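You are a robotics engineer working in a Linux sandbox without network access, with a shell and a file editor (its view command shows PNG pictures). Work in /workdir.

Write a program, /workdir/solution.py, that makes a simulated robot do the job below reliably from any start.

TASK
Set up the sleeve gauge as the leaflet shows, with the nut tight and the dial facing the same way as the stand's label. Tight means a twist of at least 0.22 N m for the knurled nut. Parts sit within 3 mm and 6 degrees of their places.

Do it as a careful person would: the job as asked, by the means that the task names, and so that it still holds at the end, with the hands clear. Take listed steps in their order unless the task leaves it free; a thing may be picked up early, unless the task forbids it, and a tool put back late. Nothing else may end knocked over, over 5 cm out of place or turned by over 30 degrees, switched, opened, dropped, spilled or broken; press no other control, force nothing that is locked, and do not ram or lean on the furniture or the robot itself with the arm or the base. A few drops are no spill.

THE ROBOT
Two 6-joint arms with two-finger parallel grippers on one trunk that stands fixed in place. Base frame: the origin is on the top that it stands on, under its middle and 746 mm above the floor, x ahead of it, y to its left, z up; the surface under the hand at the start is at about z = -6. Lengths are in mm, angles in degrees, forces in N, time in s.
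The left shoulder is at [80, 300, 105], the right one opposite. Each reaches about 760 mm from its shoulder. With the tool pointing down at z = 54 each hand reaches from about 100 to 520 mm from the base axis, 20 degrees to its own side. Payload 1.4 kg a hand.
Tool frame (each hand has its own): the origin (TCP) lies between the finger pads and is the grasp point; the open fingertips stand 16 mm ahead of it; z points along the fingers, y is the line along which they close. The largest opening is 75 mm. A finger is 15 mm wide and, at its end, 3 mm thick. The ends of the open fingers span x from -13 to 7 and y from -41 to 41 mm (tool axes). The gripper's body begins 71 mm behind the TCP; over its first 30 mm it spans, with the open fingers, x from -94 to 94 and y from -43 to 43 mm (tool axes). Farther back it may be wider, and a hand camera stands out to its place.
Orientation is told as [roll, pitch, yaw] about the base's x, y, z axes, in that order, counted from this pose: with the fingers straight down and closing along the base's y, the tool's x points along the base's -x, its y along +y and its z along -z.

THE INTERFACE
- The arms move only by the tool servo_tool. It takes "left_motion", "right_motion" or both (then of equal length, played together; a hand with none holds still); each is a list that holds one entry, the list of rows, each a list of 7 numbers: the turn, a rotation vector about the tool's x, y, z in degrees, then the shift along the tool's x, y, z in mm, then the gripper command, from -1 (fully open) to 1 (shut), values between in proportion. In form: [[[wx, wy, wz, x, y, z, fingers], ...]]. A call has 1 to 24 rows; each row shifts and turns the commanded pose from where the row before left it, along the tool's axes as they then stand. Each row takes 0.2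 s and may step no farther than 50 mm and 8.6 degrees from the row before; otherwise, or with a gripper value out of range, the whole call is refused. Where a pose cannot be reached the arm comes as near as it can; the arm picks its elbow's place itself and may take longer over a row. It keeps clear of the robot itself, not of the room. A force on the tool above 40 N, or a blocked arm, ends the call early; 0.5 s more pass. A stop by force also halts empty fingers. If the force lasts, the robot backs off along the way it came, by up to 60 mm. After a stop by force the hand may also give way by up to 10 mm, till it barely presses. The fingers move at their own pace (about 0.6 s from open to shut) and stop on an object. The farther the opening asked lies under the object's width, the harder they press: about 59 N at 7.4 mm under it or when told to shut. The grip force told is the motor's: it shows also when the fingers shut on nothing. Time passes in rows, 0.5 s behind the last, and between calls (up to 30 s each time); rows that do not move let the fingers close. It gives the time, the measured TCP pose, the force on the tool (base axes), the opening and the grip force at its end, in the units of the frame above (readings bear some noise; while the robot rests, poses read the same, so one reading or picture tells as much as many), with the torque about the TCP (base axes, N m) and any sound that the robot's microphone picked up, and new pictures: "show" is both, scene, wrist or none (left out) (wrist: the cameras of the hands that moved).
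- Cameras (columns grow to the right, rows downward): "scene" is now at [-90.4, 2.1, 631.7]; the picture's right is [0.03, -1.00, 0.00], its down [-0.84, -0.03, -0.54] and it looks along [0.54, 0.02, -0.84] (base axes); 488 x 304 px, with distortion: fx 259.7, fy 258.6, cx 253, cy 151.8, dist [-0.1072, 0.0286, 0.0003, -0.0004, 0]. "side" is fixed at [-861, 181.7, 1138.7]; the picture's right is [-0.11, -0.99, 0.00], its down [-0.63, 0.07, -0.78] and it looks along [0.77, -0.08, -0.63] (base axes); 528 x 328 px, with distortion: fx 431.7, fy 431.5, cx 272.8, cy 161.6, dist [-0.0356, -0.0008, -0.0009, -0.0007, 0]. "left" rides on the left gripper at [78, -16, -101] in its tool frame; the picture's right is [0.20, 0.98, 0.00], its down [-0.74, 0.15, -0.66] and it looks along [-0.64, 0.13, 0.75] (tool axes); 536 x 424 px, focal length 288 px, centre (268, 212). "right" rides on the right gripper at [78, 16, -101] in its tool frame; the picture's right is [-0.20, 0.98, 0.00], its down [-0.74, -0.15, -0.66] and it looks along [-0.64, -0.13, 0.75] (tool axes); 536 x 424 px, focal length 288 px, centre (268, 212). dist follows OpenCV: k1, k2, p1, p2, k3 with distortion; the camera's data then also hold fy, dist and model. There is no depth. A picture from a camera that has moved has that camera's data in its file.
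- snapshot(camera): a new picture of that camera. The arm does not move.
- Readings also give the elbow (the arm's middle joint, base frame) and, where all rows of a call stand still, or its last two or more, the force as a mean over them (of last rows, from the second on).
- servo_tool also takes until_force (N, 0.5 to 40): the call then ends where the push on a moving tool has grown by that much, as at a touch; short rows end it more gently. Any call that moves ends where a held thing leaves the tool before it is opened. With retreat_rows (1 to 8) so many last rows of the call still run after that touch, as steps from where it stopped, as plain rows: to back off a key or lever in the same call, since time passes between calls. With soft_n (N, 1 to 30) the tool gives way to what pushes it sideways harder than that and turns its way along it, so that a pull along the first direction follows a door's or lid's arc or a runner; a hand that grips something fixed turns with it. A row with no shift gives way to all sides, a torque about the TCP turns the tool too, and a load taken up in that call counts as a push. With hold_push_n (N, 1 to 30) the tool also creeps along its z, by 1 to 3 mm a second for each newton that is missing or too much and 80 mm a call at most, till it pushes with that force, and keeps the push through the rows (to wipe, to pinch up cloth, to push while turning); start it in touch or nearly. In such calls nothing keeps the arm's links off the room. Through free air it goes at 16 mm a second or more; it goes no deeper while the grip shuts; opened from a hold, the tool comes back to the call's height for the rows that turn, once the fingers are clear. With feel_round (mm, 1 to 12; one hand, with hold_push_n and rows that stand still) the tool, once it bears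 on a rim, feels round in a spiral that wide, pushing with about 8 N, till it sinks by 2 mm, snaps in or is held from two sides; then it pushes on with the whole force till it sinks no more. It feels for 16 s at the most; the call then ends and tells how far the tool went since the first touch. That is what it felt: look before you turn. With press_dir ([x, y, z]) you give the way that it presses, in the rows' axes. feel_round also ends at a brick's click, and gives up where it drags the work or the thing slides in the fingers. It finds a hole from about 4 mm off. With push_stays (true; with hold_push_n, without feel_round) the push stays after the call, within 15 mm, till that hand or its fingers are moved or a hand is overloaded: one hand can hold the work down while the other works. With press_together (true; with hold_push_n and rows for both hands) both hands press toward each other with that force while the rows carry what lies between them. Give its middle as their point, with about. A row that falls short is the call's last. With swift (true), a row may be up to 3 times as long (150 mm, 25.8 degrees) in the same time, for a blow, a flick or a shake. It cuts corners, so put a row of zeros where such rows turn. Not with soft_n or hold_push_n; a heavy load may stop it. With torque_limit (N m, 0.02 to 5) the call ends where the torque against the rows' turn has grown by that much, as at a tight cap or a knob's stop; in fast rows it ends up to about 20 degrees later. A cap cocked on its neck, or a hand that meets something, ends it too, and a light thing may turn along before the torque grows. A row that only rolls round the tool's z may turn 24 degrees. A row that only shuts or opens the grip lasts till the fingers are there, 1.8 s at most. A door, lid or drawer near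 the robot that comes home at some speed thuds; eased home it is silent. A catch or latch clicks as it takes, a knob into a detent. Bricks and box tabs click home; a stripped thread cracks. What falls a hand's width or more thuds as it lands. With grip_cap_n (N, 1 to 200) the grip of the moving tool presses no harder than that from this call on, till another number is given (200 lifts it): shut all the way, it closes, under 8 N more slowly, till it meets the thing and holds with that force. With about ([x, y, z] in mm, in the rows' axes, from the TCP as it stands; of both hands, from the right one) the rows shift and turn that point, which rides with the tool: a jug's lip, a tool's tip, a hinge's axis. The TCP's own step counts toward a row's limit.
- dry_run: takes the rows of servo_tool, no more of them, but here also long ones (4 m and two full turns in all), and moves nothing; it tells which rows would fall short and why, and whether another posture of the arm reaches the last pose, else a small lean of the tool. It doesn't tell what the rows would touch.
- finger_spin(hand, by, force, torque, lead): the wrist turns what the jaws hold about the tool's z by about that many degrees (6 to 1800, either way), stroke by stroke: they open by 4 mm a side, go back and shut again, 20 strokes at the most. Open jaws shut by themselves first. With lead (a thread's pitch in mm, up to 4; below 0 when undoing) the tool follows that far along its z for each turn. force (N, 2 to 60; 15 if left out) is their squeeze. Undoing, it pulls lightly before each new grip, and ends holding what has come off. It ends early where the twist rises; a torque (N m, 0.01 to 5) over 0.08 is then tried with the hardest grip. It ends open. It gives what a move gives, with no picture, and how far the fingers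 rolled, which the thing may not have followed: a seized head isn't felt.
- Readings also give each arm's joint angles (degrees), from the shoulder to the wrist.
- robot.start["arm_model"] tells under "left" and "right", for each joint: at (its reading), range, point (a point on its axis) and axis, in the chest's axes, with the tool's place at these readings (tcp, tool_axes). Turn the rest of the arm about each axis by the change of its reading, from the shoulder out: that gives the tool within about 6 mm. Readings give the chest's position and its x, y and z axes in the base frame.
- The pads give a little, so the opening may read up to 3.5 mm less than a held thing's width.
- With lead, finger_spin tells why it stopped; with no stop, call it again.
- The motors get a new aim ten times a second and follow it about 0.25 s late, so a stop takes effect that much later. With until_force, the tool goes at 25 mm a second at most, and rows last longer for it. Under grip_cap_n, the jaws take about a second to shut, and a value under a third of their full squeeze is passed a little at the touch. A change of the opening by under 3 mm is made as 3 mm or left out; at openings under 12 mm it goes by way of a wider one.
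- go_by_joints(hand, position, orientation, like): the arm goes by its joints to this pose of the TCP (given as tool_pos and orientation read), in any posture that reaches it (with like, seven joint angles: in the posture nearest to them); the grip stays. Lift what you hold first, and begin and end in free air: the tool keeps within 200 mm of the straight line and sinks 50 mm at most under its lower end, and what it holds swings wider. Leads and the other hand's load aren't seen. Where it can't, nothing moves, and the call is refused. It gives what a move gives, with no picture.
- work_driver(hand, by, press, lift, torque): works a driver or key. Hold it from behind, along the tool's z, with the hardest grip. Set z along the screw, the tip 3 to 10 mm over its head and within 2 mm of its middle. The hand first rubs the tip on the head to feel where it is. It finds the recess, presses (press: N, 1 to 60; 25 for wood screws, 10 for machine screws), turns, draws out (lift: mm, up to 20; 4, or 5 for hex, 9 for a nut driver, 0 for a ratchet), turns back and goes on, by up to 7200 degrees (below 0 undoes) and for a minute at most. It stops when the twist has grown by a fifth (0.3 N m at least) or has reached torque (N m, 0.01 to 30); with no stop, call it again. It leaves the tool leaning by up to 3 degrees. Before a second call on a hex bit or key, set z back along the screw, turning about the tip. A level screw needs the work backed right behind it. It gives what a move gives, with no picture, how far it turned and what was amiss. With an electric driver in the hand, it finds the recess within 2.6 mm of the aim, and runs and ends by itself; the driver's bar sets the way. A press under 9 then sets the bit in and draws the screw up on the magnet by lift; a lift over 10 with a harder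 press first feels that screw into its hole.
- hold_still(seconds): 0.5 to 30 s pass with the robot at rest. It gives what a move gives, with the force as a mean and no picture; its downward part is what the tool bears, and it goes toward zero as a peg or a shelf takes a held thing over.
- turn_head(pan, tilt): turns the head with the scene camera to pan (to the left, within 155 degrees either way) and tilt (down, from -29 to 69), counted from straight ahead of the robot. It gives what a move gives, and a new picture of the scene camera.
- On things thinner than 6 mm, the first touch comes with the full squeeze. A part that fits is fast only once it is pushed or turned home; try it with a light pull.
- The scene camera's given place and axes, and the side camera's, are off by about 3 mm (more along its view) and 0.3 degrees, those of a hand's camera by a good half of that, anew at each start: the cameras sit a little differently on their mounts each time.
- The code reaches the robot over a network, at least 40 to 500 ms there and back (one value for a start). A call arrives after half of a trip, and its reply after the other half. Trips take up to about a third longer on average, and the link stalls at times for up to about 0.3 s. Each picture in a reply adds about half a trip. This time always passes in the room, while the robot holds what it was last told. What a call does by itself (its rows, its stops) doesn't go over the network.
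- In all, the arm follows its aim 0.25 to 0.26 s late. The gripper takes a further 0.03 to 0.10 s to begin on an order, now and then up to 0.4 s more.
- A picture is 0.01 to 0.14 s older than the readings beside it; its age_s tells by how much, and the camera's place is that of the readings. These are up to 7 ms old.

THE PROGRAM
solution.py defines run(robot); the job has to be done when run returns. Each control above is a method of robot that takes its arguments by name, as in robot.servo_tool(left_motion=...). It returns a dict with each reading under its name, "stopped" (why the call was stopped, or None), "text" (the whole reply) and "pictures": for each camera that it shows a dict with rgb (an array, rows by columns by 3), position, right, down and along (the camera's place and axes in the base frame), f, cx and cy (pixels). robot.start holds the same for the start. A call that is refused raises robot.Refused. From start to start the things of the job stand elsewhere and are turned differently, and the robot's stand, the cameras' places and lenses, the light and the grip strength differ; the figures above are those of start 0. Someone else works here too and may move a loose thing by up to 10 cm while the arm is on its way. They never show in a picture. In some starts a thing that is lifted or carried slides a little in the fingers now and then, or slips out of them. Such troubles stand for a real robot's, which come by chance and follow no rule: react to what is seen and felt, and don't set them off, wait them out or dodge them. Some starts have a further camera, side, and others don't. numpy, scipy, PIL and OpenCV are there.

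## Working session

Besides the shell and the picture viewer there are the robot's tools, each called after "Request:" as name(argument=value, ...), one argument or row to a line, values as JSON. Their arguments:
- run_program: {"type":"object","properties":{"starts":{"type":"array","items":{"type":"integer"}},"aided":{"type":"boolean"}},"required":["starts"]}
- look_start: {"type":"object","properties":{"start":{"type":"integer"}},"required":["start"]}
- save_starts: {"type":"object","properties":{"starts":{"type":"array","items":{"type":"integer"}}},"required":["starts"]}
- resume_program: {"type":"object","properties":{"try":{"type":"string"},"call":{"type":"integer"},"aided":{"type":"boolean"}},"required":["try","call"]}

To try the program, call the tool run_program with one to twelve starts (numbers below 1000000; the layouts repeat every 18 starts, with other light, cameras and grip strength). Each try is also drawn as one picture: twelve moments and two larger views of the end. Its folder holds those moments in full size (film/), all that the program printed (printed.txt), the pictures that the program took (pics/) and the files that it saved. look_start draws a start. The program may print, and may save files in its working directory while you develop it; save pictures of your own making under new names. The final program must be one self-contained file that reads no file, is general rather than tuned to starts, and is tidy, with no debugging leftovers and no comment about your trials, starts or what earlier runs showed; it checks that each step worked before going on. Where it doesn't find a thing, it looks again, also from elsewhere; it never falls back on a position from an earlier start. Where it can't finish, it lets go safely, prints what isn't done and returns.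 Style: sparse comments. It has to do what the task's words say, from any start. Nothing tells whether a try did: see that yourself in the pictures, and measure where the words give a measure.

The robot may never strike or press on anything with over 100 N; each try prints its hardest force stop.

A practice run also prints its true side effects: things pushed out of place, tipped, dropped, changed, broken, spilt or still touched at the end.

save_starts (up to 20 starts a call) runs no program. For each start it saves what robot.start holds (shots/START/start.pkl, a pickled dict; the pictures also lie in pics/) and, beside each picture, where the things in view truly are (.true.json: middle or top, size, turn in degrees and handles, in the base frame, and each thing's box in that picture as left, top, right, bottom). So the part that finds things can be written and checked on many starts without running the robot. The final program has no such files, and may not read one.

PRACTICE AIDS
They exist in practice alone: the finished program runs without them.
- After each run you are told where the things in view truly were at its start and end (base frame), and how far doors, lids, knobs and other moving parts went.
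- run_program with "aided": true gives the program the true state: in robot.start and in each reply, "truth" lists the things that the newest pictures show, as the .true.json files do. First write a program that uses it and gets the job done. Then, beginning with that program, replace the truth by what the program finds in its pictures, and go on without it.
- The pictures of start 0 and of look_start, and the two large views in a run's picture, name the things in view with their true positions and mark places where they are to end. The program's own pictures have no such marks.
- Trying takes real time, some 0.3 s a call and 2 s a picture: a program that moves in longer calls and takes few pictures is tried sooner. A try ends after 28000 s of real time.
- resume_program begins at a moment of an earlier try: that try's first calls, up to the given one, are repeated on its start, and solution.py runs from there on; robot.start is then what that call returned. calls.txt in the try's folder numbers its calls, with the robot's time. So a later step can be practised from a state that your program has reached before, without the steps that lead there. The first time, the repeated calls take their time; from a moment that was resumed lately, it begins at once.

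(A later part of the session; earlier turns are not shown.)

```bash
cd /workdir && cat src/h_scene.py src/g_room.py
```

```text
# --------------------------------------------------------------- the scene

SURVEY = np.array([[10, -20, 10, -11, -20, 55], [-45, -5, -10, -6, -5, 70], [-63, -20, 15, -11, -10, 70],
                   [-63, -20, 20, -11, 45, -105], [-35, -5, 5, -11, 30, -105], [-10, 0, 0, -6, 30, -110],
                   [-5, -10, 25, -26, 35, -105]], float)
TABLE = np.moveaxis(np.mgrid[-90:810:3, -720:720:3, 0:1][..., 0], 0, 2).astype(np.float32)
OVER = spin(Y, 180)


def ramp(value, low, high):
    return np.clip((value - low) / (high - low), 0, 1)


def likeness(colour, hues):
    """How much brightness, redness and yellowness (logarithms, against the table) look like a material."""
    bright, red, yellow = np.moveaxis(hues, -1, 0)
    warm = red + yellow
    black = ramp(bright, -0.4, -0.9) * ramp(warm, 0.25, 0.05)
    return {'blue': lambda: ramp(warm, -0.3, -0.5) * ramp(yellow, -0.05, -0.2),
            'red': lambda: ramp(red, 0.4, 0.7),
            'wood': lambda: ramp(warm, 0.15, 0.35) * ramp(red, 0.6, 0.4),
            'brass': lambda: ramp(yellow, 0.2, 0.6) * ramp(red, 0.6, 0.4),
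            'black': lambda: np.maximum(black, 0.5 * ramp(warm, -0.1, -0.25)),
            'dial': lambda: np.maximum(black, ramp(warm, -0.03, -0.12) * ramp(bright, -0.3, 0.1)),
            'steel': lambda: ramp(warm, -0.04, -0.18),
            'table': lambda: ramp(np.hypot(red, yellow), 0.14, 0.07)}[colour]()


class HandView(View):
    def __init__(self, arm):
        super().__init__(arm.picture())
        self.arm, self.q, self.side = arm, arm.q, arm.side
        self.cover([apply(inv(arm.camera), solid) for solid in hand_solids(arm.width)], 3)
        self.place()

    def place(self):
        self.T = self.arm.frames(self.q, self.side)[-1] @ self.arm.camera

    def hues(self):
        r, g, b = np.moveaxis(np.log(cv2.GaussianBlur(self.rgb, (0, 0), 1) + 10), 2, 0)
        return np.dstack([g - float(np.percentile(g[self.clear > 0], 70)), r - g, g - b])

    def looks_like(self, colour, points):
        uv = self.project(points)
        return likeness(colour, sample(self.hues, uv) - self.arm.table_hue), self.shows(uv)

    def worth(self, points, others=()):
        """How well the view shows these points."""
        seen = self.shows(self.project(points))
        for shape, T in others:
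            seen[seen] = ~shape.hides(apply(inv(T), points[seen]), apply(inv(T), self.T[:3, 3]))
        return seen.mean() ** 2 * 300 / norm(points.mean(0) - self.T[:3, 3])


class Scene:
    """What is known of the table, and the looking that keeps it up to date."""

    def __init__(self, robot):
        self.robot = robot
        self.arms = [Arm(robot, hand) for hand in ('left', 'right')]
        self.calibration = Calibration(self.arms)
        self.parts = catalogue()
        self.vee, self.sleeve, self.spacer, self.beam, self.washer, self.nut, self.dial = self.parts
        self.stand, self.leaflet = Thing('stand', STAND, 'blue'), Thing('leaflet', LEAFLET, None)
        self.holder, self.rest = Thing('dial holder', HOLDER, 'wood'), Thing('sleeve rest', REST, 'wood')
        self.stand.rests = [up(PLATE)]
        for part in self.parts:
            part.base = self.beam if part is self.dial else self.stand
        self.things = [self.stand, self.leaflet, self.holder, self.rest, *self.parts]
        self.views, self.fitted, self.bare = [], [], None
        self.feet = Shape([], MAST + [apply(arm.base @ up(-100), solid) for arm in self.arms
                                      for solid in (tube(0, 52, 0, 145) + box(0, 0, 84, 204, 0, 8)).solids])
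        unknown = box(350, 0, 700, 1400, 0, 100) + box(750, 0, 560, 1400, 0, 268) + box(750, 0, 660, 1400, 0, 170)
        guarded = [box(*arm.base[:2, 3], 72, 192, 0, 56).solids[0] for arm in self.arms] + [MAST[0] * [1, 1.1, 1.1] + X * 8]
        self.body = Room(self.feet.solids + guarded, margin=GUARD)
        self.fixed = Room(unknown.solids, within=self.body)

    def other(self, arm):
        return self.arms[arm is self.arms[0]]

    def others(self, *but):
        poses = {thing: thing.T for thing in self.things} | {a.load: a.tool @ a.hold for a in self.arms if a.load}
        return [(thing.shape, T) for thing, T in poses.items() if T is not None and thing not in but]

    def room(self, arm, *but):
        """What one arm has to keep clear of while the other one is parked."""
        loose = self.others(self.leaflet, self.stand, arm.load, *but)
        centres, radii = self.other(arm).balls(self.other(arm).berth, 75, (1, 2, 3))
        return Room([apply(T, solid) for shape, T in loose for solid in shape.solids], (centres, radii + 2 * GUARD), self.fixed)

    def move(self, arm, q):
        arm.follow(self.room(arm).route(arm, q))

    def park(self, arm):
        if not arm.parked:
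            self.move(arm, arm.berth)
            arm.regain()

    def inspect(self, point, distance, count, arms=None, earlier=(), axis=None):
        """Pictures of a point from different sides."""
        views, rooms = [], {arm: self.room(arm) for arm in arms or self.arms}
        for _ in range(count):
            eyes = [view.T for view in (*earlier, *views)]
            options = [(*room.vantage(arm, point, distance, eyes, axis), arm) for arm, room in rooms.items()]
            _, q, arm = min(options, key=lambda option: option[0] + option[2].parked)
            if q is not None:
                self.park(self.other(arm))
                self.move(arm, q)
                arm.grip(75)
                views.append(self.look(arm))
        return views

    def look(self, arm):
        self.views = self.views[-15:] + [HandView(arm)]
        return self.views[-1]

    def recalibrate(self, rounds=2):
        self.calibration.solve(rounds)
        for view in self.views:
            view.place()

    def best_views(self, views, thing, centre, count):
        points = np.vstack([circle(r * thing.radius, 8) for r in (0.4, 0.9)]) + centre
        blocks = [(self.feet, np.eye(4))] + [(LEAFLET, self.leaflet.T)] * (self.leaflet.T is not None)
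        worth = np.array([view.worth(points, blocks) for view in views])
        return [views[i] for i in np.argsort(-worth)[:count] if worth[i] > max(0.08, 0.3 * worth.max())]

    def chart(self, views, colour, height):
        """A map of the table that tells where the views show this material."""
        found, shown = 0, 0.3
        for view in views:
            like, seen = view.looks_like(colour, TABLE + Z * height)
            weight = seen * (400 / norm(TABLE - view.T[:3, 3], axis=2)) ** 2
            found, shown = found + like * weight, shown + weight
        return (found / shown).astype(np.float32)

    def taken(self, *but):
        """A map of the table that tells where known things stand."""
        mask = np.zeros(TABLE.shape[:2], np.uint8)
        for shape, T in self.others(*but) + [(self.feet, np.eye(4))]:
            for solid in shape.solids:
                cells = np.rint((apply(T, solid) - TABLE[0, 0]) / 3).astype(np.int32)
                cv2.fillConvexPoly(mask, cv2.convexHull(cells[:, [1, 0]].copy()), 1)
        return cv2.dilate(mask, np.ones((5, 5))) > 0

    def blobs(self, views, thing, count):
        """Likely places for a thing, by its colour."""
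        size = np.ptp(apply(thing.rests[0], thing.shape.corners), axis=0)
        chart = self.chart(views, thing.colour, min(0.7 * size[2], 25))
        taken, blur = self.taken(thing, self.rest), np.sqrt(size[0] * size[1]) / 10
        chart[taken] = 0
        chart = (cv2.GaussianBlur(chart, (0, 0), blur) - cv2.GaussianBlur(chart, (0, 0), 2.5 * blur)) * ~taken
        peaks = (chart == ndimage.maximum_filter(chart, 15)) & (chart > 0.04)
        return TABLE[peaks][np.argsort(-chart[peaks])[:count]].astype(float)

    def vacant(self, thing, T):
        """Whether there is room for a thing among the others."""
        points = apply(T, 0.9 * thing.shape.corners)
        blocks = self.others(thing, self.leaflet) + [(self.feet, np.eye(4))]
        return np.any([shape.holds(apply(inv(at), points)) for shape, at in blocks], 0).mean() < 0.35

    def judge(self, views, thing, T, spread):
        """Fits a thing in each view by itself; gives a score for edges and colour, and the fits."""
        others = [(shape, at) for shape, at in self.others(thing) if norm((at - T)[:3, 3]) < 220]
        fits = [Fit([view], thing.shape, T, spread, others) for view in views]
        counts = np.array([fit.count for fit in fits]) + 1e-6
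        likes = [view.looks_like(thing.colour, apply(fit.T, thing.inside)) for view, fit in zip(views, fits)]
        colour = sum(like @ seen for like, seen in likes) / (sum(seen.sum() for _, seen in likes) + 1)
        edges = counts @ [fit.score for fit in fits] / max(counts.sum(), 40)
        return edges * min(1, 0.3 + 1.5 * colour), list(zip(views, fits))

    def locate(self, views, thing, places, rests, radius=18, spread=(1, 1, 4, 4, 4, 3)):
        """The best score, pose and fits for a thing lying in one of these ways near one of these places."""
        guesses = []
        for place in places:
            near = self.best_views(views, thing, place + Z * 15, 4)
            for k, rest in enumerate(rests * bool(near)):
                usual = 1 if k == 0 else 0.85
                found = search(near[:3], thing.shape, flat(place, thing.headings(rest)) @ rest, radius, count=2)
                guesses += [(match * usual, usual, T, near) for match, T in found]
        best = (0, None, [])
        for _, usual, T, near in sorted(guesses, key=lambda g: -g[0])[:5]:
            fit = Fit(near, thing.shape, T, [0.01, 0.01, 5, 5, 5, 0.01], self.others(thing))
            score, fits = self.judge(near, thing, fit.T, spread)
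            score *= usual * min(1, 0.5 + fit.score) * self.vacant(thing, fit.T)
            note('   ', thing.name, fit.T[:3, 3].round(), f'{heading(fit.T[:3, 0]):.0f} match joint {fit.score:.2f} n {len(near)} = {score:.2f}')
            best = max(best, (score, fit.T, fits), key=lambda b: b[0])
        return best

    def adopt(self, thing, T, fits):
        thing.T, thing.level = T, True
        for view, fit in fits:
            if fit.score > 0.33 and fit.count > 30:
                self.calibration.add(view, thing.mark, fit)
        self.recalibrate(3)
        if thing is self.sleeve and abs(T[2, 3] - thing.rests[0][2, 3]) < 1:
            self.rest.T = flat(thing.T[:3, 3] * [1, 1, 0], heading(thing.T[:3, 2]) + 90)

    def find_stand(self, arm):
        """The arm is not calibrated yet, so each view is searched by itself."""
        stand, spread = self.stand, [3, 3, 4, 12, 12, 12]
        views = [view for view in self.views if view.arm is arm]
        places = self.blobs(self.views, stand, 3) if stand.T is None else [stand.T[:3, 3] * [1, 1, 0]]
        for place in places:
            found = 0
            for view in self.best_views(views, stand, place, 5):
                yaws = every(5) if stand.T is None else heading(stand.T[:3, 0]) + np.arange(-8, 9, 4)
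                guesses = search([view], STAND, flat(place + Z * PLATE, yaws), 56, 4)
                fit = max((Fit([view], STAND, T, spread, reach=12) for _, T in guesses), key=lambda f: f.score)
                note('    stand', arm.hand, fit.T[:3, 3].round(), f'{heading(fit.T[:3, 0]):.0f} match {guesses[0][0]:.2f} {fit.score:.2f}', fit.count)
                if fit.score > 0.36 and fit.count > 120:
                    if stand.T is None:
                        stand.T = flat(np.r_[fit.T[:2, 3], PLATE], heading(fit.T[:3, 0]))
                    self.calibration.add(view, stand.mark, fit)
                    self.recalibrate(6)
                    found, place = found + 1, stand.T[:3, 3] * [1, 1, 0]
            if found:
                return True
        return False

    def find_leaflet(self):
        """Its printed face is the one large patch that is full of edges."""
        across, along = np.mgrid[-1.2:1.3:0.3, -0.12:1.13:0.248].reshape(2, -1)
        points = np.outer(across, X * 210) + np.outer(along, [0, 162, 262]) - Y * 96
        sign = np.where((abs(across) < 1) & (abs(along - 0.5) < 0.5), 1, -0.7)
        places = np.mgrid[420:860:20, -460:470:24, 0:1].reshape(3, -1).T
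        poses = flat(places[:, None], np.arange(-170, -9, 8)).reshape(-1, 4, 4)
        points, score = apply(poses, points), 0
        for view in self.views:
            busy = cv2.blur((np.hypot(view.du, view.dv)[..., 0] > 4 + view.grain) * view.clear * np.float32(1), (21, 21))
            uv = view.project(points)
            score = score + ((np.minimum(sample(busy, uv), 0.3) - 0.15) * view.shows(uv)) @ sign
        T = poses[score.argmax()]
        views = [view for view in self.views if len(view.trace(LEAFLET, T)[0]) > 30]
        if views:
            T = search(views, LEAFLET, T @ spin(Z, np.arange(-12, 13, 2)), 48, 4)[0][1]
            fit = Fit(views, LEAFLET, T, [0.01, 0.01, 2, 8, 8, 0.01])
            note('    leaflet', score.max(), fit.score, gap(poses[score.argmax()], fit.T))
            self.leaflet.T = fit.T

    def sweep(self):
        """Pictures of the whole table."""
        views = []
        for arm in self.arms:
            self.park(self.other(arm))
            for q in SURVEY * [arm.out, 1, 1, 1, arm.out, arm.out]:
                self.move(arm, q)
                views.append(self.look(arm))
            uvs = [(view, view.project(TABLE[70:200:3, 110:370:3])) for view in views[-len(SURVEY):]]
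            arm.table_hue = np.median(np.vstack([sample(v.hues, uv)[v.shows(uv)] for v, uv in uvs]), 0) * [0, 1, 1]
        return views

    def survey(self):
        for arm in self.arms:
            if arm.reply is self.robot.start:
                arm.check_mount(arm.reply['pictures'][arm.hand])
                arm.follow([np.r_[arm.q[0], PARK[1:]], arm.berth])
                arm.regain()
        views = self.sweep()
        for arm in self.arms:
            self.find_stand(arm)
        self.find_leaflet()
        if self.stand.T is None:
            raise Setback('the stand is not in sight')
        self.bare = self.chart(views, 'table', 0) > 0.3
        for thing in (self.beam, self.holder, self.spacer, self.sleeve, self.dial, self.vee, self.nut):
            score, T, fits = self.locate(views, thing, self.blobs(views, thing, 4), thing.rests[:2])
            if score > 0.3:
                self.adopt(thing, T, fits)
        solids = STAND.moved(self.stand.T).solids
        if self.leaflet.T is not None:
            solids += (LEAFLET + box(0, 336, 1600, 400, 0, 600)).moved(self.leaflet.T).solids
        self.fixed = Room(solids, within=self.body)
        for arm in self.arms[::-1]:
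            for view in self.inspect(apply(self.stand.T, Z * 20), 230, 3, [arm]):
                self.sight(view, self.stand, 3)
        return True

    def sight(self, view, thing, doubt=1.0):
        """Measures a thing afresh where it is expected; gives its pose as this view has it."""
        spread, others = np.array([0.3, 0.3, 2, 3, 3, 1.2]) * doubt, self.others(thing)
        fits = [Fit([view], thing.shape, thing.T, spread * scale, others, reach) for scale, reach in ((0.4, 5), (1, 12))]
        if max(fit.score for fit in fits) < 0.36:
            for _, T in search([view], thing.shape, [thing.T], 20, 2):
                fits.append(Fit([view], thing.shape, T, spread * 2, others, 12))
                fits[-1].score -= 0.06
        fit = max(fits, key=lambda f: f.score)
        note('    sight', thing.name, f'{fit.score:.2f} n{fit.count}', gap(thing.T, fit.T), 'WIDE' * (fits.index(fit) > 1))
        if fit.score < 0.25 or fit.count < 25:
            return None
        if not thing.level:
            return fit.blend(view, thing.T, np.eye(6))
        local = inv(view.T) @ fit.T
        self.calibration.add(view, thing.mark, fit)
        self.recalibrate()
        fit.T = view.T @ local
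        miss = gap(thing.T, fit.T)
        surprise = miss @ np.linalg.solve(fit.doubt(view) + Calibration.NOISE, miss)
        return fit.blend(view, thing.T, max(3, surprise / 6) * Calibration.NOISE)

    def leads(self, part):
        """Places where a part may be: where it was last, then what ever wider looks suggest."""
        if part is self.washer and part.T is None and self.holder.T is not None:
            part.T = self.holder.T @ shift(40, 0, 25)
        if part.T is not None:
            last = part.T[:3, 3]
            yield last, not part.level
            views = self.inspect(last, 360, 2)
            score, T, _ = self.locate(views, part, self.blobs(views, part, 6), part.rests)
            if score > 0.2:
                yield T[:3, 3], False
        views = self.sweep()
        places = self.blobs(views, part, 8)
        score, T, _ = self.locate(views, part, places, part.rests)
        if score > 0.2:
            yield T[:3, 3], False
        for place in places[:4]:
            yield place + Z * 20, True

    def locate_askew(self, views, part, place):
        """As locate, for a part that may lean in any way."""
        rng = np.random.default_rng(0)
        poses = pose(Rotation.from_quat(rng.normal(size=(300 if part.round else 2500, 4))).as_matrix(), place)
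        poses = list(poses) + [part.T] * (part.T is not None)
        for radius, step, count, scatter in ((20, 4, 14, 7), (8, 4, 6, 3), (4, 2, 4, 0)):
            found = [T for _, T in search(views, part.shape, poses, radius, step, count, level=False)]
            poses = found + [nudge(T, np.r_[d, 0, 0, 0]) for T in found for d in rng.normal(size=(60, 3)) * scatter]
        fit = max((Fit(views, part.shape, T, [5] * 6, self.others(part)) for T in found),
                  key=lambda f: f.score * self.vacant(part, f.T))
        note('    askew', part.name, fit.T[:3, 3], fit.T[:3, 2], fit.score, self.judge(views, part, fit.T, [2] * 6)[0])
        return self.judge(views, part, fit.T, [2] * 6)[0] * self.vacant(part, fit.T), fit.T

    def vote(self, view, part, T):
        """From 2 where a view shows the nut or the dial to lie like this, to -2 where it is turned over."""
        facing = unit((view.T - T)[:3, 3]) @ T[:3, 2]
        if part is self.nut:
            scores = [max(Fit([view], part.shape, side @ up(h), [0.5, 0.5, 0.5, 3, 3, 3], self.others(part), 6).score
                          for h in (-3, 0, 3)) for side in (T, T @ OVER)]
            return np.clip((scores[0] - scores[1]) / 0.05, -2, 2) * (abs(facing) < 0.93)
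        uv = view.project(apply(T, np.vstack([circle(r, 30, 9 * np.sign(facing)) for r in (12, 15, 18, 21)])))
        uv = uv[view.shows(uv)]
        if abs(facing) < 0.45 or len(uv) < 40:
            return 0
        grey = np.log(cv2.GaussianBlur(view.rgb.mean(2), (0, 0), 0.7) + 25)
        ink = np.percentile(sample(cv2.morphologyEx(grey, cv2.MORPH_BLACKHAT, np.ones((7, 7))), uv), 85)
        white = np.median(sample(view.hues, uv)[:, 0])
        return 2 * np.sign(facing) * (ramp(ink, 0.015, 0.065) + ramp(white, -1.1, -0.6) - 1)

    def turned_over(self, views, part, T):
        """The nut and the dial look much the same from both sides, so this looks again while in doubt."""
        if part not in (self.nut, self.dial):
            return False
        votes = [self.vote(view, part, T) for view in views]
        for _ in range(3):
            if abs(sum(votes)) < 2.5:
                more = self.inspect(T[:3, 3], 170, 1, earlier=views, axis=T[:3, 2])
                views, votes = views + more, votes + [self.vote(view, part, T) for view in more]
        note('    votes', part.name, np.array(votes))
        return sum(votes) < 0

    def find(self, part):
        """Makes sure of a part's pose by a close look from two sides."""
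        for n, (place, askew) in enumerate(self.leads(part)):
            if not (views := self.inspect(place, 210, 2)):
                continue
            rests = part.rests
            if part.T is not None and part.level:
                rests = [shift(*-part.T[:2, 3], 0) @ part.T] + rests
            score, T, fits = self.locate(views, part, [place * [1, 1, 0]], rests, 24)
            if askew:
                tilted_score, tilted = self.locate_askew(views + self.inspect(place, 260, 1, earlier=views), part, place)
                if tilted_score > max(0.42, score + 0.08):
                    part.T, part.level = tilted, False
                    if self.turned_over(views, part, tilted):
                        part.T = Fit(views, part.shape, tilted @ OVER, [3] * 6, self.others(part)).T
                    return True
            if score > max(0.38 - 0.03 * n, 0.31):
                part.T = T
                if self.turned_over(views, part, T):
                    T = T @ OVER
                    fits = self.judge(views, part, T, (1, 1, 4, 4, 4, 3))[1]
                self.adopt(part, T, fits)
                return True
        raise Setback(f'the {part.name} is not in sight')


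# ---------------------------------------------------------------- planning

PARK = np.array([30, -30, 12, -6, 0, 0.0])
GUARD = 16  # the robot keeps about this far from itself


class Room:
    """Distance to the nearest obstacle; solids count from their top down to the table."""

    CORNER, CELL, FAR = np.array([-330, -780, 0]), 3, 78

    def __init__(self, solids, balls=(), within=None, margin=0):
        self.field = np.full((420, 520, 190), self.FAR, np.uint8) if within is None else within.field.copy()
        for solid in solids:
            low, block = self.window(solid.min(0) * [1, 1, 0] - margin, solid.max(0) + margin)
            free = np.ones(block.shape[:2], np.uint8)
            if block.size:
                cells = np.rint((solid - self.CORNER) / self.CELL - low).astype(np.int32)
                cv2.fillConvexPoly(free, cv2.convexHull(cells[:, [1, 0]].copy()), 0)
                aside = cv2.distanceTransform(free, cv2.DIST_L2, 5).clip(0, 99) * self.CELL
                above = (np.arange(block.shape[2], dtype=np.float32) * self.CELL - float(solid[:, 2].max())).clip(0)
                distance = np.sqrt(aside[..., None] ** 2 + above ** 2) + 0.5 - margin
                np.minimum(block, distance.clip(0), out=block, casting='unsafe')
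        for centre, radius in zip(*balls):
            low, block = self.window(centre - radius, centre + radius)
            cells = np.ogrid[tuple(map(slice, block.shape))]
            square = sum((i * self.CELL + d).astype(np.float32) ** 2 for i, d in zip(cells, self.CORNER + low * self.CELL - centre))
            np.minimum(block, (np.sqrt(square) - float(radius)).clip(0), out=block, casting='unsafe')

    def window(self, low, high):
        low, high = (((p - self.CORNER) / self.CELL).astype(int).clip(0) for p in (low - self.FAR, high + self.FAR))
        return low, self.field[tuple(map(slice, low, high))]

    def distance(self, points):
        cells = np.rint((points - self.CORNER) / self.CELL).astype(int)
        return self.field.ravel()[np.ravel_multi_index(np.moveaxis(cells, -1, 0), self.field.shape, 'clip')]

    def clearances(self, arm, q, opening):
        """Free space round each of the arm's balls in these postures."""
        centres, radii = arm.balls(q, opening)
        free = np.minimum(self.distance(centres), centres[..., 2]) - radii
        hand = slice(len(hand_balls(0, 0)))
        local = apply(inv(arm.frames(q)[1]), centres[:, hand])
        local[..., 2] -= local[..., 2].clip(0, LINKS[2, 2])
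        from_upper_arm = norm(local, axis=-1) - radii[hand] - 48
        from_upper_arm[:, :-3] -= GUARD
        free[:, hand] = np.minimum(free[:, hand], from_upper_arm)
        return free

    def clearance(self, arm, q):
        free = self.clearances(arm, q, arm.width).min(1)
        if arm.load:
            points = apply(arm.frames(q)[-1] @ arm.hold, arm.load.shape.edges[::len(arm.load.shape.edges) // 90, :3])
            free = np.minimum(free, np.minimum(self.distance(points), points[..., 2]).min(1))
        return free

    def route(self, arm, goal):
        """The shortest of some ways to a posture that stays clear of everything."""
        start, rise = arm.q, -np.eye(6)[1]
        ends = [(start + rise * a, goal + rise * b) for a, b in itertools.product((0, 5, 12, 22, 35), repeat=2)]
        tucked = [np.r_[q[0], PARK[1:4], 0, q[5]] for q in (start, (start + goal) / 2, goal)]
        rng = np.random.default_rng(0)
        detours = [[], tucked[1:2], tucked[::2]] + [[q] for q in tucked[1] + rng.normal(size=(12, 6)) * 22]
        routes = [np.array([start, a, *detour, b, goal]) for a, b in ends for detour in detours]
        routes.sort(key=lambda r: norm(np.diff(r, axis=0), axis=1).sum())
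        margins, tight = self.clearance(arm, np.array([start, goal])), []
        known = len(arm.barred)
        for route in routes:
            path = filled(route, 1.5)
            if arm.room(route[1:]).min() < min(0, arm.room(start)) or arm.risk(path, known).max() > 0.8:
                continue
            needed = np.minimum(margins - 3 + norm(path[:, None] - [start, goal], axis=2), 22).min(1)
            spare = (self.clearance(arm, path) - needed).min()
            if spare >= 0 and arm.permits(route[1:]):
                return route[1:]
            if -4 < spare < 0:
                tight.append((spare, route[1:]))
        for _, route in sorted(tight, key=lambda option: -option[0])[:4]:
            if arm.permits(route):
                return route
        arm.bar(goal)
        raise Setback(f'there is no clear way for the {arm.hand} arm')

    def vantage(self, arm, point, distance, earlier=(), axis=None):
        """The cost and posture of a good look at a point: unlike the earlier ones, and aslant to an axis."""
        azimuth, tilt, roll, stretch = np.random.default_rng(0).uniform((0, 0, 0, 0.9), (360, 60, 360, 1.4), (5000, 4)).T
        tools = spin(Z, azimuth) @ spin(Y, tilt) @ spin(Z, roll) @ pose(DOWN)
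        sight = apply(tools, [unit([-0.45, 0.1 * arm.out, 0.9])])[:, 0]
        eyes = point - sight * distance * stretch[:, None]
        tools[:, :3, 3] = eyes - (tools @ arm.camera)[:, :3, 3]
        q, room = arm.reach(tools)
        cost = norm((q - arm.q) * [1, 1, 1, 1, 1, 0.5], axis=1) / 90 + (angle(sight, -Z) / 35) ** 4 + 2 * stretch
        for T in earlier:
            cost += 2 * np.exp(-(angle(sight, point - T[:3, 3]) / 30) ** 2) + 0.4 * (tools @ arm.camera)[:, :3, 0] @ T[:3, 0]
        if axis is not None:
            cost += ((abs(sight @ axis) - 0.77) / 0.11) ** 2
        rays = point - sight[:, None] * np.linspace(70, distance * 0.9, 10)[:, None]
        cost += 0.2 * (25.0 - self.distance(rays).min(1)).clip(0) + 10 * arm.risk(q)
        good = np.flatnonzero(room > 4)
        good = good[self.clearances(arm, q[good], 75).min(1) > 25] if len(good) else good
        if not len(good):
            return np.inf, None
        best = good[cost[good].argmin()]
        return cost[best], q[best]

    def stations(self, arm, poses, grasps, widths, lift, margin=3.0):
        """Cost (poses by grasps) of holding a part there, with room to come straight down by lift."""
        tools = poses[:, None] @ grasps
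        cost = np.full(tools.shape[:2], np.inf)
        for width in np.unique(widths):
            where = np.nonzero((tools[..., 2, 2] < -0.25) & (abs(tools[..., 2, 1]) < 0.6) & (widths == width))
            q, room = arm.reach(up(np.array([0, lift]))[:, None] @ tools[where])
            room = room.min(0)
            where, q, room = tuple(w[room > margin] for w in where), q[0, room > margin], room[room > margin]
            if not len(room):
                continue
            T = tools[where]
            free = self.clearances(arm, q, min(width + 12, 75))
            tips, rest = free[:, :6].min(1), free[:, 6:].min(1)
            floor = apply(T, FINGERTIP)[..., 2].min(1) - abs(T[:, 2, 1]) * (width / 2 + 6)
            value = ((angle(T[:, :3, 2], -Z) / 30) ** 2 + (T[:, 2, 1] / 0.2) ** 2 + 1.5 * np.exp((margin - room) / 4)
                     + 4 * np.exp(-rest / 5) + np.exp(-tips / 3) + (q[:, 4] / 65) ** 6 + (q[:, 2].clip(None, 0) / 55) ** 6
                     + 12 * arm.risk(q))
            cost[where] = np.where((floor > margin / 2 - 1) & (tips > margin / 2 - 2.6) & (rest > margin - 3), value, np.inf)
        return cost
```

```bash
cd /workdir && cat src/c_parts.py src/f_arm.py; ls runs/036_start101 runs/036_start101/film | head -40
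```

```text
def stand_shape():
    """Origin on the plate's top, x toward the pin, the label toward -y."""
    shape = box(0, 0, 209.6, 119.5, -20.3, -1.6)
    shape.edges[:, 12] = 0.15
    for x, y in itertools.product((-93, 93), (-48, 48)):
        shape += prism(circle(5.4, 6), 0, 4).moved(flat((x, y, 0), 30))
    for yaw, (at, half) in zip(every(90), [(22.6, 8), (28.6, 15)] * 2):
        stop = prism([(at, 0), (at + 7.8, 0), (at + 7.8, 6), (at + 1.8, 6), (at, 2.5)], -half, half)
        shape += stop.moved(flat((-50, 0, 0), yaw) @ spin(X, 90))
    shape += lathe((0, 0), (9.9, 0), (9.9, 64.2), (8.2, 66.7), (5.6, 66.7), (5.6, 80.5), (5, 82.2),
                   (0, 82.2)).moved(shift(25, 0, 0))
    return shape + lathe((0, 0), (4.85, 0), (4.85, 67.7), (2.8, 71), (0, 71)).moved(shift(75, 0, 0))


def vee_shape():
    outline = [(-22, -15), (0, -15), (22, -15), (22, 15), (13.9, 15), (0, 1), (-13.9, 15), (-22, 15)]
    return prism(outline, -27.9, 27.9, [[0, 1, 5, 6, 7], [1, 2, 3, 4, 5]]).moved(spin(X, 90))


def sleeve_shape():
    shape = lathe((7.4, -39.9), (10.9, -39.9), (11.57, -39.1), (11.57, 39.1), (10.9, 39.9), (7.4, 39.9),
                  tones=(0, 0, -1, 0, 0, 0))
    shape.edges[abs(shape.edges[:, 2]) < 39.5, 12] = 0
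    return shape


def arm_shape():
    ring = circle(17.85, 40)
    shape = prism(np.r_[np.roll(ring, 10, 0)[:21] + X * 50, ring[10:31] - X * 75], -5.8, 5.8)
    return shape + (hole(0, 10.5, -5.8, 5.8) + hole(50, 5.3, -5.8, 5.8) + hole(-75, 4.6, -5.8, 5.8)).stressed()


def nut_shape():
    """The hub is below; it is mostly the bore's rims that tell which way up the nut lies."""
    shape = lathe((6.9, -8.8), (13.2, -8.8), (13.2, -4.4), (16.8, -4.4), (17.7, -3.5), (17.7, 7.9), (16.8, 8.8),
                  (6.3, 8.8))
    shape.edges[:, 12:14] *= np.interp(norm(shape.edges[:, :2], axis=1), (7, 13.2, 16.5), (3, 0.3, 1))[:, None]
    return shape


def dial_shape():
    """The face looks along z and the stem points along -y."""
    case = lathe((0, -9), (24.7, -9), (26.6, -7.7), (26.6, 8), (24.56, 9), (1.5, 9), (0, 9),
                 tones=(-1, -1, -1, -1, 1, -1, 0))
    stem = lathe((0, 26), (7.8, 26), (7.8, 33), (3.86, 33), (3.86, 47.5), (1.86, 48.8), (1.86, 53.6), (0, 55))
    cap = lathe((0, 27), (3.5, 27), (3.5, 34.9), (0, 34.9))
    shape = case + (stem.moved(spin(X, 90)) + cap.moved(spin(X, -90))).stressed()
    shape.par = 0.78
    return shape


def leaflet_shape():
    """A board that leans back along y; its solids are steps under it."""
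    corners = np.array([[-210, -96, 2], [210, -96, 2], [210, 66, 264], [-210, 66, 264]], float)
    face = unit(np.cross(X, corners[2] - corners[1]))
    edges = sum((edge(p, q, -face, face) for p, q in zip(corners, np.roll(corners, -1, 0))), [])
    steps = np.linspace(corners[1], corners[2], 13)
    return Shape(edges, [box(0, (a[1] + 97) / 2, 420, 97 - a[1], a[2], b[2]).solids[0]
                         for a, b in zip(steps, steps[1:])])


STAND, LEAFLET = stand_shape(), leaflet_shape()
HOLDER = (box(-35, 0, 70, 70, 0, 29.8) + box(35, 0, 70, 69.3, 0, 10.5) + hole(-35, 4.4, 0, 29.8)
          + lathe((0, 10.5), (10, 10.5), (10, 22), (4.5, 22), (4.5, 26), (0, 26)).moved(shift(40, 0, 0)))
REST = box(0, 0, 50, 60, 0, 9) + box(0, 0, 24, 60, 9, 21.5)
PLATE = 22
FINGERTIP = np.array([[7, 0, 16], [-4, 0, 16], [-14, 0, 9], [-31, 0, -12]], float)
PAD = np.array([-0.5, 0, 9])


def grips(across, down, width, depth, middle=(0, 0, 0), cost=0.0, leans=range(-48, 49, 6)):
    """Grasps that close along one direction and reach to a depth past the middle along another."""
    found = []
    for side, lean in itertools.product((1, -1), leans):
        R = turn(across * lean) @ np.c_[np.cross(across * side, down), across * side, down]
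        lowest = ((FINGERTIP[:3] - PAD) @ R.T @ down).max()
        found.append((pose(R, middle + down * (depth - lowest) - R @ PAD), width, cost))
    return found


def upended(*turns):
    return np.array([pose(turn(t)) for t in ((0, 0, 0), *turns)])


class Thing:
    """Something on the table; T is its pose once it is known."""

    def __init__(self, name, shape, colour, alike=upended(), rests=upended()):
        self.name, self.shape, self.colour, self.alike = name, shape, colour, alike
        self.rests = [self.resting(R) for R in rests]
        self.radius = norm(shape.corners, axis=1).max()
        self.inside = 0.8 * shape.edges[::len(shape.edges) // 60, :3] + 0.2 * shape.edges[:, :3].mean(0)
        self.mark, self.level = Landmark(None), True

    def resting(self, turned):
        return up(-apply(turned, self.shape.corners)[:, 2].min()) @ turned

    def headings(self, rest):
        """The headings that tell apart for this way of lying."""
        same = ((rest @ self.alike @ inv(rest))[:, 2, 2] > 0.999).sum()
        return np.arange(0, 360 / same, 5 if self.radius > 60 else 10)

    @property
    def T(self):
        return self.mark.T

    @T.setter
    def T(self, T):
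        self.mark = Landmark(T)


class Part(Thing):
    """A part of the gauge: it goes in by `entry` to its seat on `base`, and is let go `drop` above it."""

    def __init__(self, name, mass, shape, colour, alike, rests, grasps, seat, entry, drop=0.0):
        super().__init__(name, shape, colour, alike, rests)
        self.grasps, self.widths, self.costs = map(np.array, zip(*grasps))
        self.mass, self.seat, self.entry, self.drop = mass, seat, entry, drop
        self.round, self.base, self.origins = len(alike) > 4, None, []

    @property
    def home(self):
        return self.base.T @ self.seat


def catalogue():
    """The parts in the leaflet's order."""
    round_, few = spin(Z, every(10)), range(-36, 37, 9)
    reversible = np.r_[round_, round_ @ spin(X, 180)]
    vee = Part('vee block', 0.43, vee_shape(), 'steel', upended(Z * 180), upended(X * 90, Y * 90, X * 180),
               grips(X, -Z, 44, 4) + grips(X, -Z, 44, 7, cost=2, leans=every(15))
               + grips(Y, -Z, 56, 13, cost=3, leans=every(5)) + grips(Y, -Z, 56, 7, X * 14, 4, every(7.5)),
               shift(-50, 0, 15), 6)
    # In an off-centre grasp one finger wedges a round part off whatever it has rolled against.
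    sleeve = Part('sleeve', 0.17, sleeve_shape(), 'black', reversible, upended(X * 90)[::-1],
                  grips(X, Y, 24, 3.2, leans=range(-66, 67, 6)) + grips(X, Y, 24, 3.2, X * 12, 6, few),
                  shift(-50, 0, 33) @ spin(X, 90), 6, 3)
    spacer = Part('spacer', 0.26, tube(10.5, 16.3, -27.1, 26.9), 'brass', reversible, upended(X * 90),
                  grips(X, -Z, 34, -3) + grips(X, -Z, 34, -3, cost=1, leans=(-60, -54, 54, 60))
                  + grips(X, Y, 34, 5, cost=2, leans=few) + grips(X, Y, 34, 5, X * 13, 6, few),
                  shift(25, 0, 27.5), 82)
    arm = Part('gauge arm', 0.14, arm_shape(), 'red', upended(X * 180), upended(),
               sum((grips(Y, -Z, 36, 3, X * x, cost) for x, cost in ((5, 0), (-15, 0.5), (25, 1.5), (-40, 3))), []),
               shift(25, 0, 61), 27)
    washer = Part('washer', 0.03, tube(6.6, 15.5, -2.6, 2.2), 'steel', reversible, upended(),
                  grips(X, -Z, 32, 4) + grips(X, -Z, 32, 1.8, cost=1), shift(25, 0, 70), 15, 2)
    nut = Part('nut', 0.1, nut_shape(), 'black', round_, upended(X * 180, X * 90),
               grips(X, -Z, 36, 4) + grips(X, Y, 36, 6, cost=2) + grips(X, Z, 36, 6, cost=2)
               + grips(Z, Y, 18, 0, cost=6, leans=few), shift(25, 0, 82), 9)
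    rim = sum((grips(turn(Z * a) @ X, down, 54, 6, cost=abs(a) / 12, leans=range(-42, 43, 6))
               for a in (0, -35, 35) for down in (Z, -Z)), [])
    dial = Part('dial', 0.12, dial_shape(), 'dial', upended(), upended(Y * 180),
                rim + grips(Z, -Y, 18, 0, leans=range(-45, 46, 9)), shift(-75, 0, 39) @ spin(X, 90), 22)
    sleeve.rests.insert(0, up(29) @ spin(X, 90))
    washer.rests.insert(0, up(25))
    return [vee, sleeve, spacer, arm, washer, nut, dial]


# ------------------------------------------------------------ robot models

def mirrored(points, opening):
    points = np.array(points, float)
    points[:, 1] += opening / 2
    other = points.copy()
    other[:, 1] *= -1
    return [points, other]


def finger_outline():
    """What a hand camera sees of its open fingers."""
    a, b = mirrored([(-48.7, 2.2, -33.2), (-31.3, 1.2, -12.2), (-13, 0.3, 8.8), (-4.1, 0, 15.8), (6.1, 0, 15.8),
                     (6.1, 2.8, 15.8), (6.4, 5.05, 2.2), (6.4, 7.45, -11.2), (6.4, 15.4, -30.2)], 75)
    return Shape(sum((edge(p, q, -Z, Z, 0, -1) for line in (a, b[::-1]) for p, q in zip(line, line[1:])), []), [])


def hand_solids(opening):
    tip = [(7, 0, 16), (7, 2.8, 16), (-4, 0, 16), (-4, 2.8, 16), (-13, 0, 9), (-13, 4, 9)]
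    knee = [(7, 1, -11), (7, 7.5, -11), (-31, 1, -11), (-31, 7.5, -11)]
    root = [(x, y, z) for x, z in ((7, -52), (-62, -52), (7, -70), (-90, -70)) for y in (3, 24)]
    return mirrored(tip + knee, opening) + mirrored(knee + root, opening) + box(-44, 0, 102, 90, -101, -61).solids


def hand_balls(opening, out):
    """Balls (x, y, z, radius) that fill the hand, the six at the fingertips first."""
    tips = [(5.5, 1.5, 14.5, 1.5), (-3, 1.5, 14.5, 1.5), (-12, 1.5, 8, 1.5)]
    finger = [(x, y, z, r) for xs, y, z, r in (((4, -7, -17), 2.5, 1, 3.5), ((3, -11, -25), 4, -11, 6),
                                               ((0, -18, -36), 8, -28, 10), ((-3, -25, -47), 12, -46, 14),
                                               ((-4, -28, -52, -80), 13, -68, 17)) for x in xs]
    body = [(x, y, -82, 26) for x in (-12, -44, -76) for y in (-26, 0, 26)]
    body += [(-44, 0, -120, 42), (-44, 0, -166, 50)]
    camera = [(78, -16 * out, -106, 29), (50, -10 * out, -118, 20), (20, 0, -120, 20)]
    return np.vstack(mirrored(tips, opening) + mirrored(finger, opening) + [body, camera])


FINGERS = finger_outline()
LINK_BALLS = {1: [(0, 0, z, 48) for z in range(44, 265, 44)],
              2: [(x, 0, 60, 48) for x in range(45, 246, 40)], 3: [(0, 0, -40, 50)]}
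MAST = [tube(0, radius, 0, top).solids[0] + X * x for radius, top, x in ((58, 75, -40), (30, 230, -52), (30, 400, -85))]


# ------------------------------------------------------------------ motion

class Arm(Linkage):
    """Drives one arm; `aim` is the commanded posture, `q` the one that is read."""

    DRAG = np.array([0.3, 0.8, 0.5, 0.55, 0.48, 0.38])
    GIVE = np.array([0.7, 0.7, 0.7, 5.4, 5.4, 5.4])  # degrees for each kg and dm

    def __init__(self, robot, hand):
        super().__init__(hand, robot.start)
        self.robot, self.reply = robot, robot.start
        self.q = self.aim = joints_for(self.base, self.reported(robot.start))
        self.side, self.opening, self.drift = 0.0, 75.0, np.zeros(6)
        self.berth = PARK * [self.out, 1, 1, 1, 1, 1]
        self.load, self.hold, self.girth, self.barred = None, None, 0.0, np.zeros((0, 6))

    @property
    def tool(self):
        return self.frames(self.q, self.side)[-1]

    @property
    def width(self):
        return self.reply[f'{self.hand}_gripper_width']

    @property
    def parked(self):
        return np.allclose(self.aim, self.berth, atol=[3, 3, 3, 12, 5, 5])

    @property
    def twist(self):
        return self.reply[f'{self.hand}_moment'][2]

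    @property
    def trim(self):
        """How far the aim has to lie from the posture when no friction holds the joints."""
        return self.drift - (self.load.mass * self.GIVE * self.levers(self.q, PAD) if self.load else 0)

    def balls(self, q, opening, links=(2, 3)):
        frames = self.frames(q)
        groups = [(frames[-1], hand_balls(opening, self.out))] + [(frames[k], np.array(LINK_BALLS[k])) for k in links]
        return np.concatenate([apply(F, b[:, :3]) for F, b in groups], -2), np.concatenate([b[:, 3] for _, b in groups])

    def read(self, reply, aims=()):
        """Takes in a reply, and follows which side of its gear play the first joint is on."""
        motor, self.reply, self.q = self.q[0], reply, joints_for(self.base, self.reported(reply))
        for aim, drag in [(a[0], self.DRAG[0] + 0.15) for a in aims] + [(self.q[0], 0)]:
            moved = np.clip(motor, aim - drag, aim + drag) - motor
            motor += moved
            self.side = np.clip(self.side + moved / max(0.03, -self.error[self.PLAY]), -1, 1)

    def motion(self, aims):
        poses = chain(self.base, np.vstack([self.aim, *aims]))[-1]
        return {f'{self.hand}_motion': [[[*map(float, turn_of(D)), *map(float, D[:3, 3]), float(1 - self.opening / 37.5)]
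                                         for D in inv(poses[:-1]) @ poses[1:]]]}

    def send(self, aims, **options):
        self.read(self.robot.servo_tool(**self.motion(aims), **options), aims)
        self.aim, load = np.array(aims[-1]), self.load
        if load and self.width < self.girth - 6:
            load.T, load.level, self.load = self.tool @ self.hold, False, None
        if self.reply['stopped']:
            self.aim = self.q
            raise Setback(f"the {self.hand} arm {self.reply['stopped']}")
        if 'short by' in self.reply['text']:
            self.aim = self.q
            self.bar(aims[-1])
            raise Setback(f'the {self.hand} arm fell short')
        if self.load is not load:
            raise Setback(f'the {load.name} has slipped out of the fingers')

    def permits(self, postures):
        """Asks the robot whether it would go this way, and remembers where it would not."""
        path = filled(np.vstack([self.aim, *postures]), 1)
        path = path[np.linspace(0, len(path) - 1, 25).astype(int)]
        try:
            short = re.search(r'\(row (\d+)', self.robot.dry_run(**self.motion(path[1:]))['text'])
        except self.robot.Refused:
            return True
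        if short:
            note('    BARRED', path[int(short[1])].round(), short[1], short.string[short.end():][:50])
            self.bar(path[int(short[1])])
        return not short

    def bar(self, q):
        self.barred = np.vstack([self.barred, q])

    def risk(self, q, first=0):
        """Up to 1 near a barred posture."""
        return np.exp(-(((q[:, None] - self.barred[first:]) / [10, 10, 12, 12, 12, 25]) ** 2).sum(2)).max(1, initial=0)

    def follow(self, postures, pace=1.0):
        """Runs through the postures, easing in and out."""
        path = filled(np.vstack([self.aim, *postures]), 1)
        poses = chain(self.base, path)[-1]
        steps = np.diff(poses, axis=0)
        turns = np.degrees(norm(steps[:, :3, :3], axis=(1, 2))) / np.sqrt(2)
        rows = np.r_[0, np.cumsum(np.max([norm(steps[:, :3, 3], axis=1) / 30, turns / 5.4,
                                          abs(np.diff(path, axis=0)).max(1) / 6], 0))] / pace
        calls = int(rows[-1] / 23) + 1
        t = np.linspace(0, 1, int(rows[-1] / calls) + 2)[1:]
        for call in range(calls):
            at = (call + t * t * (3 - 2 * t)) * rows[-1] / calls
            self.send(np.array([np.interp(at, rows, joint) for joint in path.T]).T)

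    def posture(self, tool):
        q = self.joints(tool, self.side)
        if self.room(q).min() < -3:
            raise Setback(f'the {self.hand} arm cannot reach there')
        return q

    def glide(self, tool, pace=0.4):
        """A straight move, with the aim leading each joint by its friction."""
        start = self.tool
        way = gap(start, tool)
        self.trail([nudge(start, way * t) for t in np.linspace(0, 1, int(norm(way) / 4) + 2)[1:]], pace)

    def trail(self, tools, pace):
        path, trim = self.posture(np.array(tools)), self.trim
        lead, aims = np.clip(self.aim - self.q - trim, -self.DRAG, self.DRAG), []
        for before, q in zip([self.q, *path], path):
            lead = np.clip(lead + 5 * (q - before), -self.DRAG, self.DRAG)
            aims.append(np.clip(q + trim + lead, *self.limits))
        self.follow(aims, pace)

    def correct(self, tool, point=PAD, firmness=0.7):
        """One step toward a pose. It moves as few joints as will do, since each one stops a little off."""
        frames = self.frames(self.q, self.side)
        at = apply(frames[-1], point)
        weight = np.array([0.8, 0.8, 0.8, 1, 1, 0.6])
        J = self.influence(frames, 0, 0, at)[:, :6] * weight[:, None]
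        miss = np.r_[gap(frames[-1], tool)[:3], apply(tool, point) - at] * weight
        used = np.array(list(itertools.product((0, 1), repeat=6)))[1:]
        steps = np.linalg.pinv(J * used[:, None]) @ miss * used
        scatter = (norm(J, axis=0) * [0.09, 0.1, 0.14, 0.1, 0.08, 0.08]) ** 2
        step = steps[np.argmin(((steps @ J.T - miss) ** 2).sum(1) + used @ scatter + 0.02 * (steps ** 2).sum(1))]
        way = np.sign(step)
        step[0] -= self.error[self.PLAY] * (way[0] - self.side) * abs(way[0])
        before, trim = self.q, self.trim
        lead = self.aim - before - trim
        lead = np.where(way, way * np.clip(way * lead, 0.9 * self.DRAG, self.DRAG + firmness),
                        np.clip(lead, -0.8 * self.DRAG, 0.8 * self.DRAG))
        self.follow([np.clip(before + step + trim + lead, *self.limits)], 0.15)
        moved = np.sign(self.q - before) * (abs(self.q - before) > 0.25)
        surplus = abs(moved) * np.clip(self.aim - self.q - trim - moved * self.DRAG, -0.8, 0.8)
        self.drift = np.clip(self.drift + 0.3 * surplus, -1.2, 1.2)

    def settle(self, tool, point=PAD, tolerance=1.0, tries=12):
        """Corrects till the pose is near enough, and grows less choosy as it goes."""
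        for k in range(tries):
            miss = max(norm(apply(tool, point) - apply(self.tool, point)), norm(gap(self.tool, tool)[:3]) / 1.2)
            if miss < tolerance * max(1, (k + 1) / 5):
                return
            self.correct(tool, point)

    def grip(self, opening):
        if min(opening, 75) != self.opening or abs(self.width - self.opening) > 3:
            self.opening = min(opening, 75)
            self.send([self.aim] * 3)

    def relax(self):
        rest = self.q + self.drift / 2
        self.follow([np.clip(self.aim, rest - self.DRAG / 2, rest + self.DRAG / 2)], 0.4)

    def regain(self):
        """Sets the robot's own aim to a known pose; a stop of either arm changes it."""
        position, orientation, like = (list(map(float, self.reply[f'{self.hand}_{key}']))
                                       for key in ('tool_pos', 'orientation', 'joint angles'))
        with contextlib.suppress(self.robot.Refused):
            reply = self.robot.go_by_joints(hand=self.hand, position=position, orientation=orientation, like=like)
            self.aim, self.drift = self.q, np.zeros(6)
            self.read(reply)

    def picture(self):
        self.send([self.aim], show='wrist')
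        return self.reply['pictures'][self.hand]
runs/036_start101:
calls.txt
film
film.png
log.pkl
notes.txt
pics
printed.txt
solution.py

runs/036_start101/film:
00_0s.png
01_35s.png
02_63s.png
03_114s.png
04_163s.png
05_203s.png
06_284s.png
07_355s.png
08_540s.png
09_768s.png
10_855s.png
11_967s.png
```

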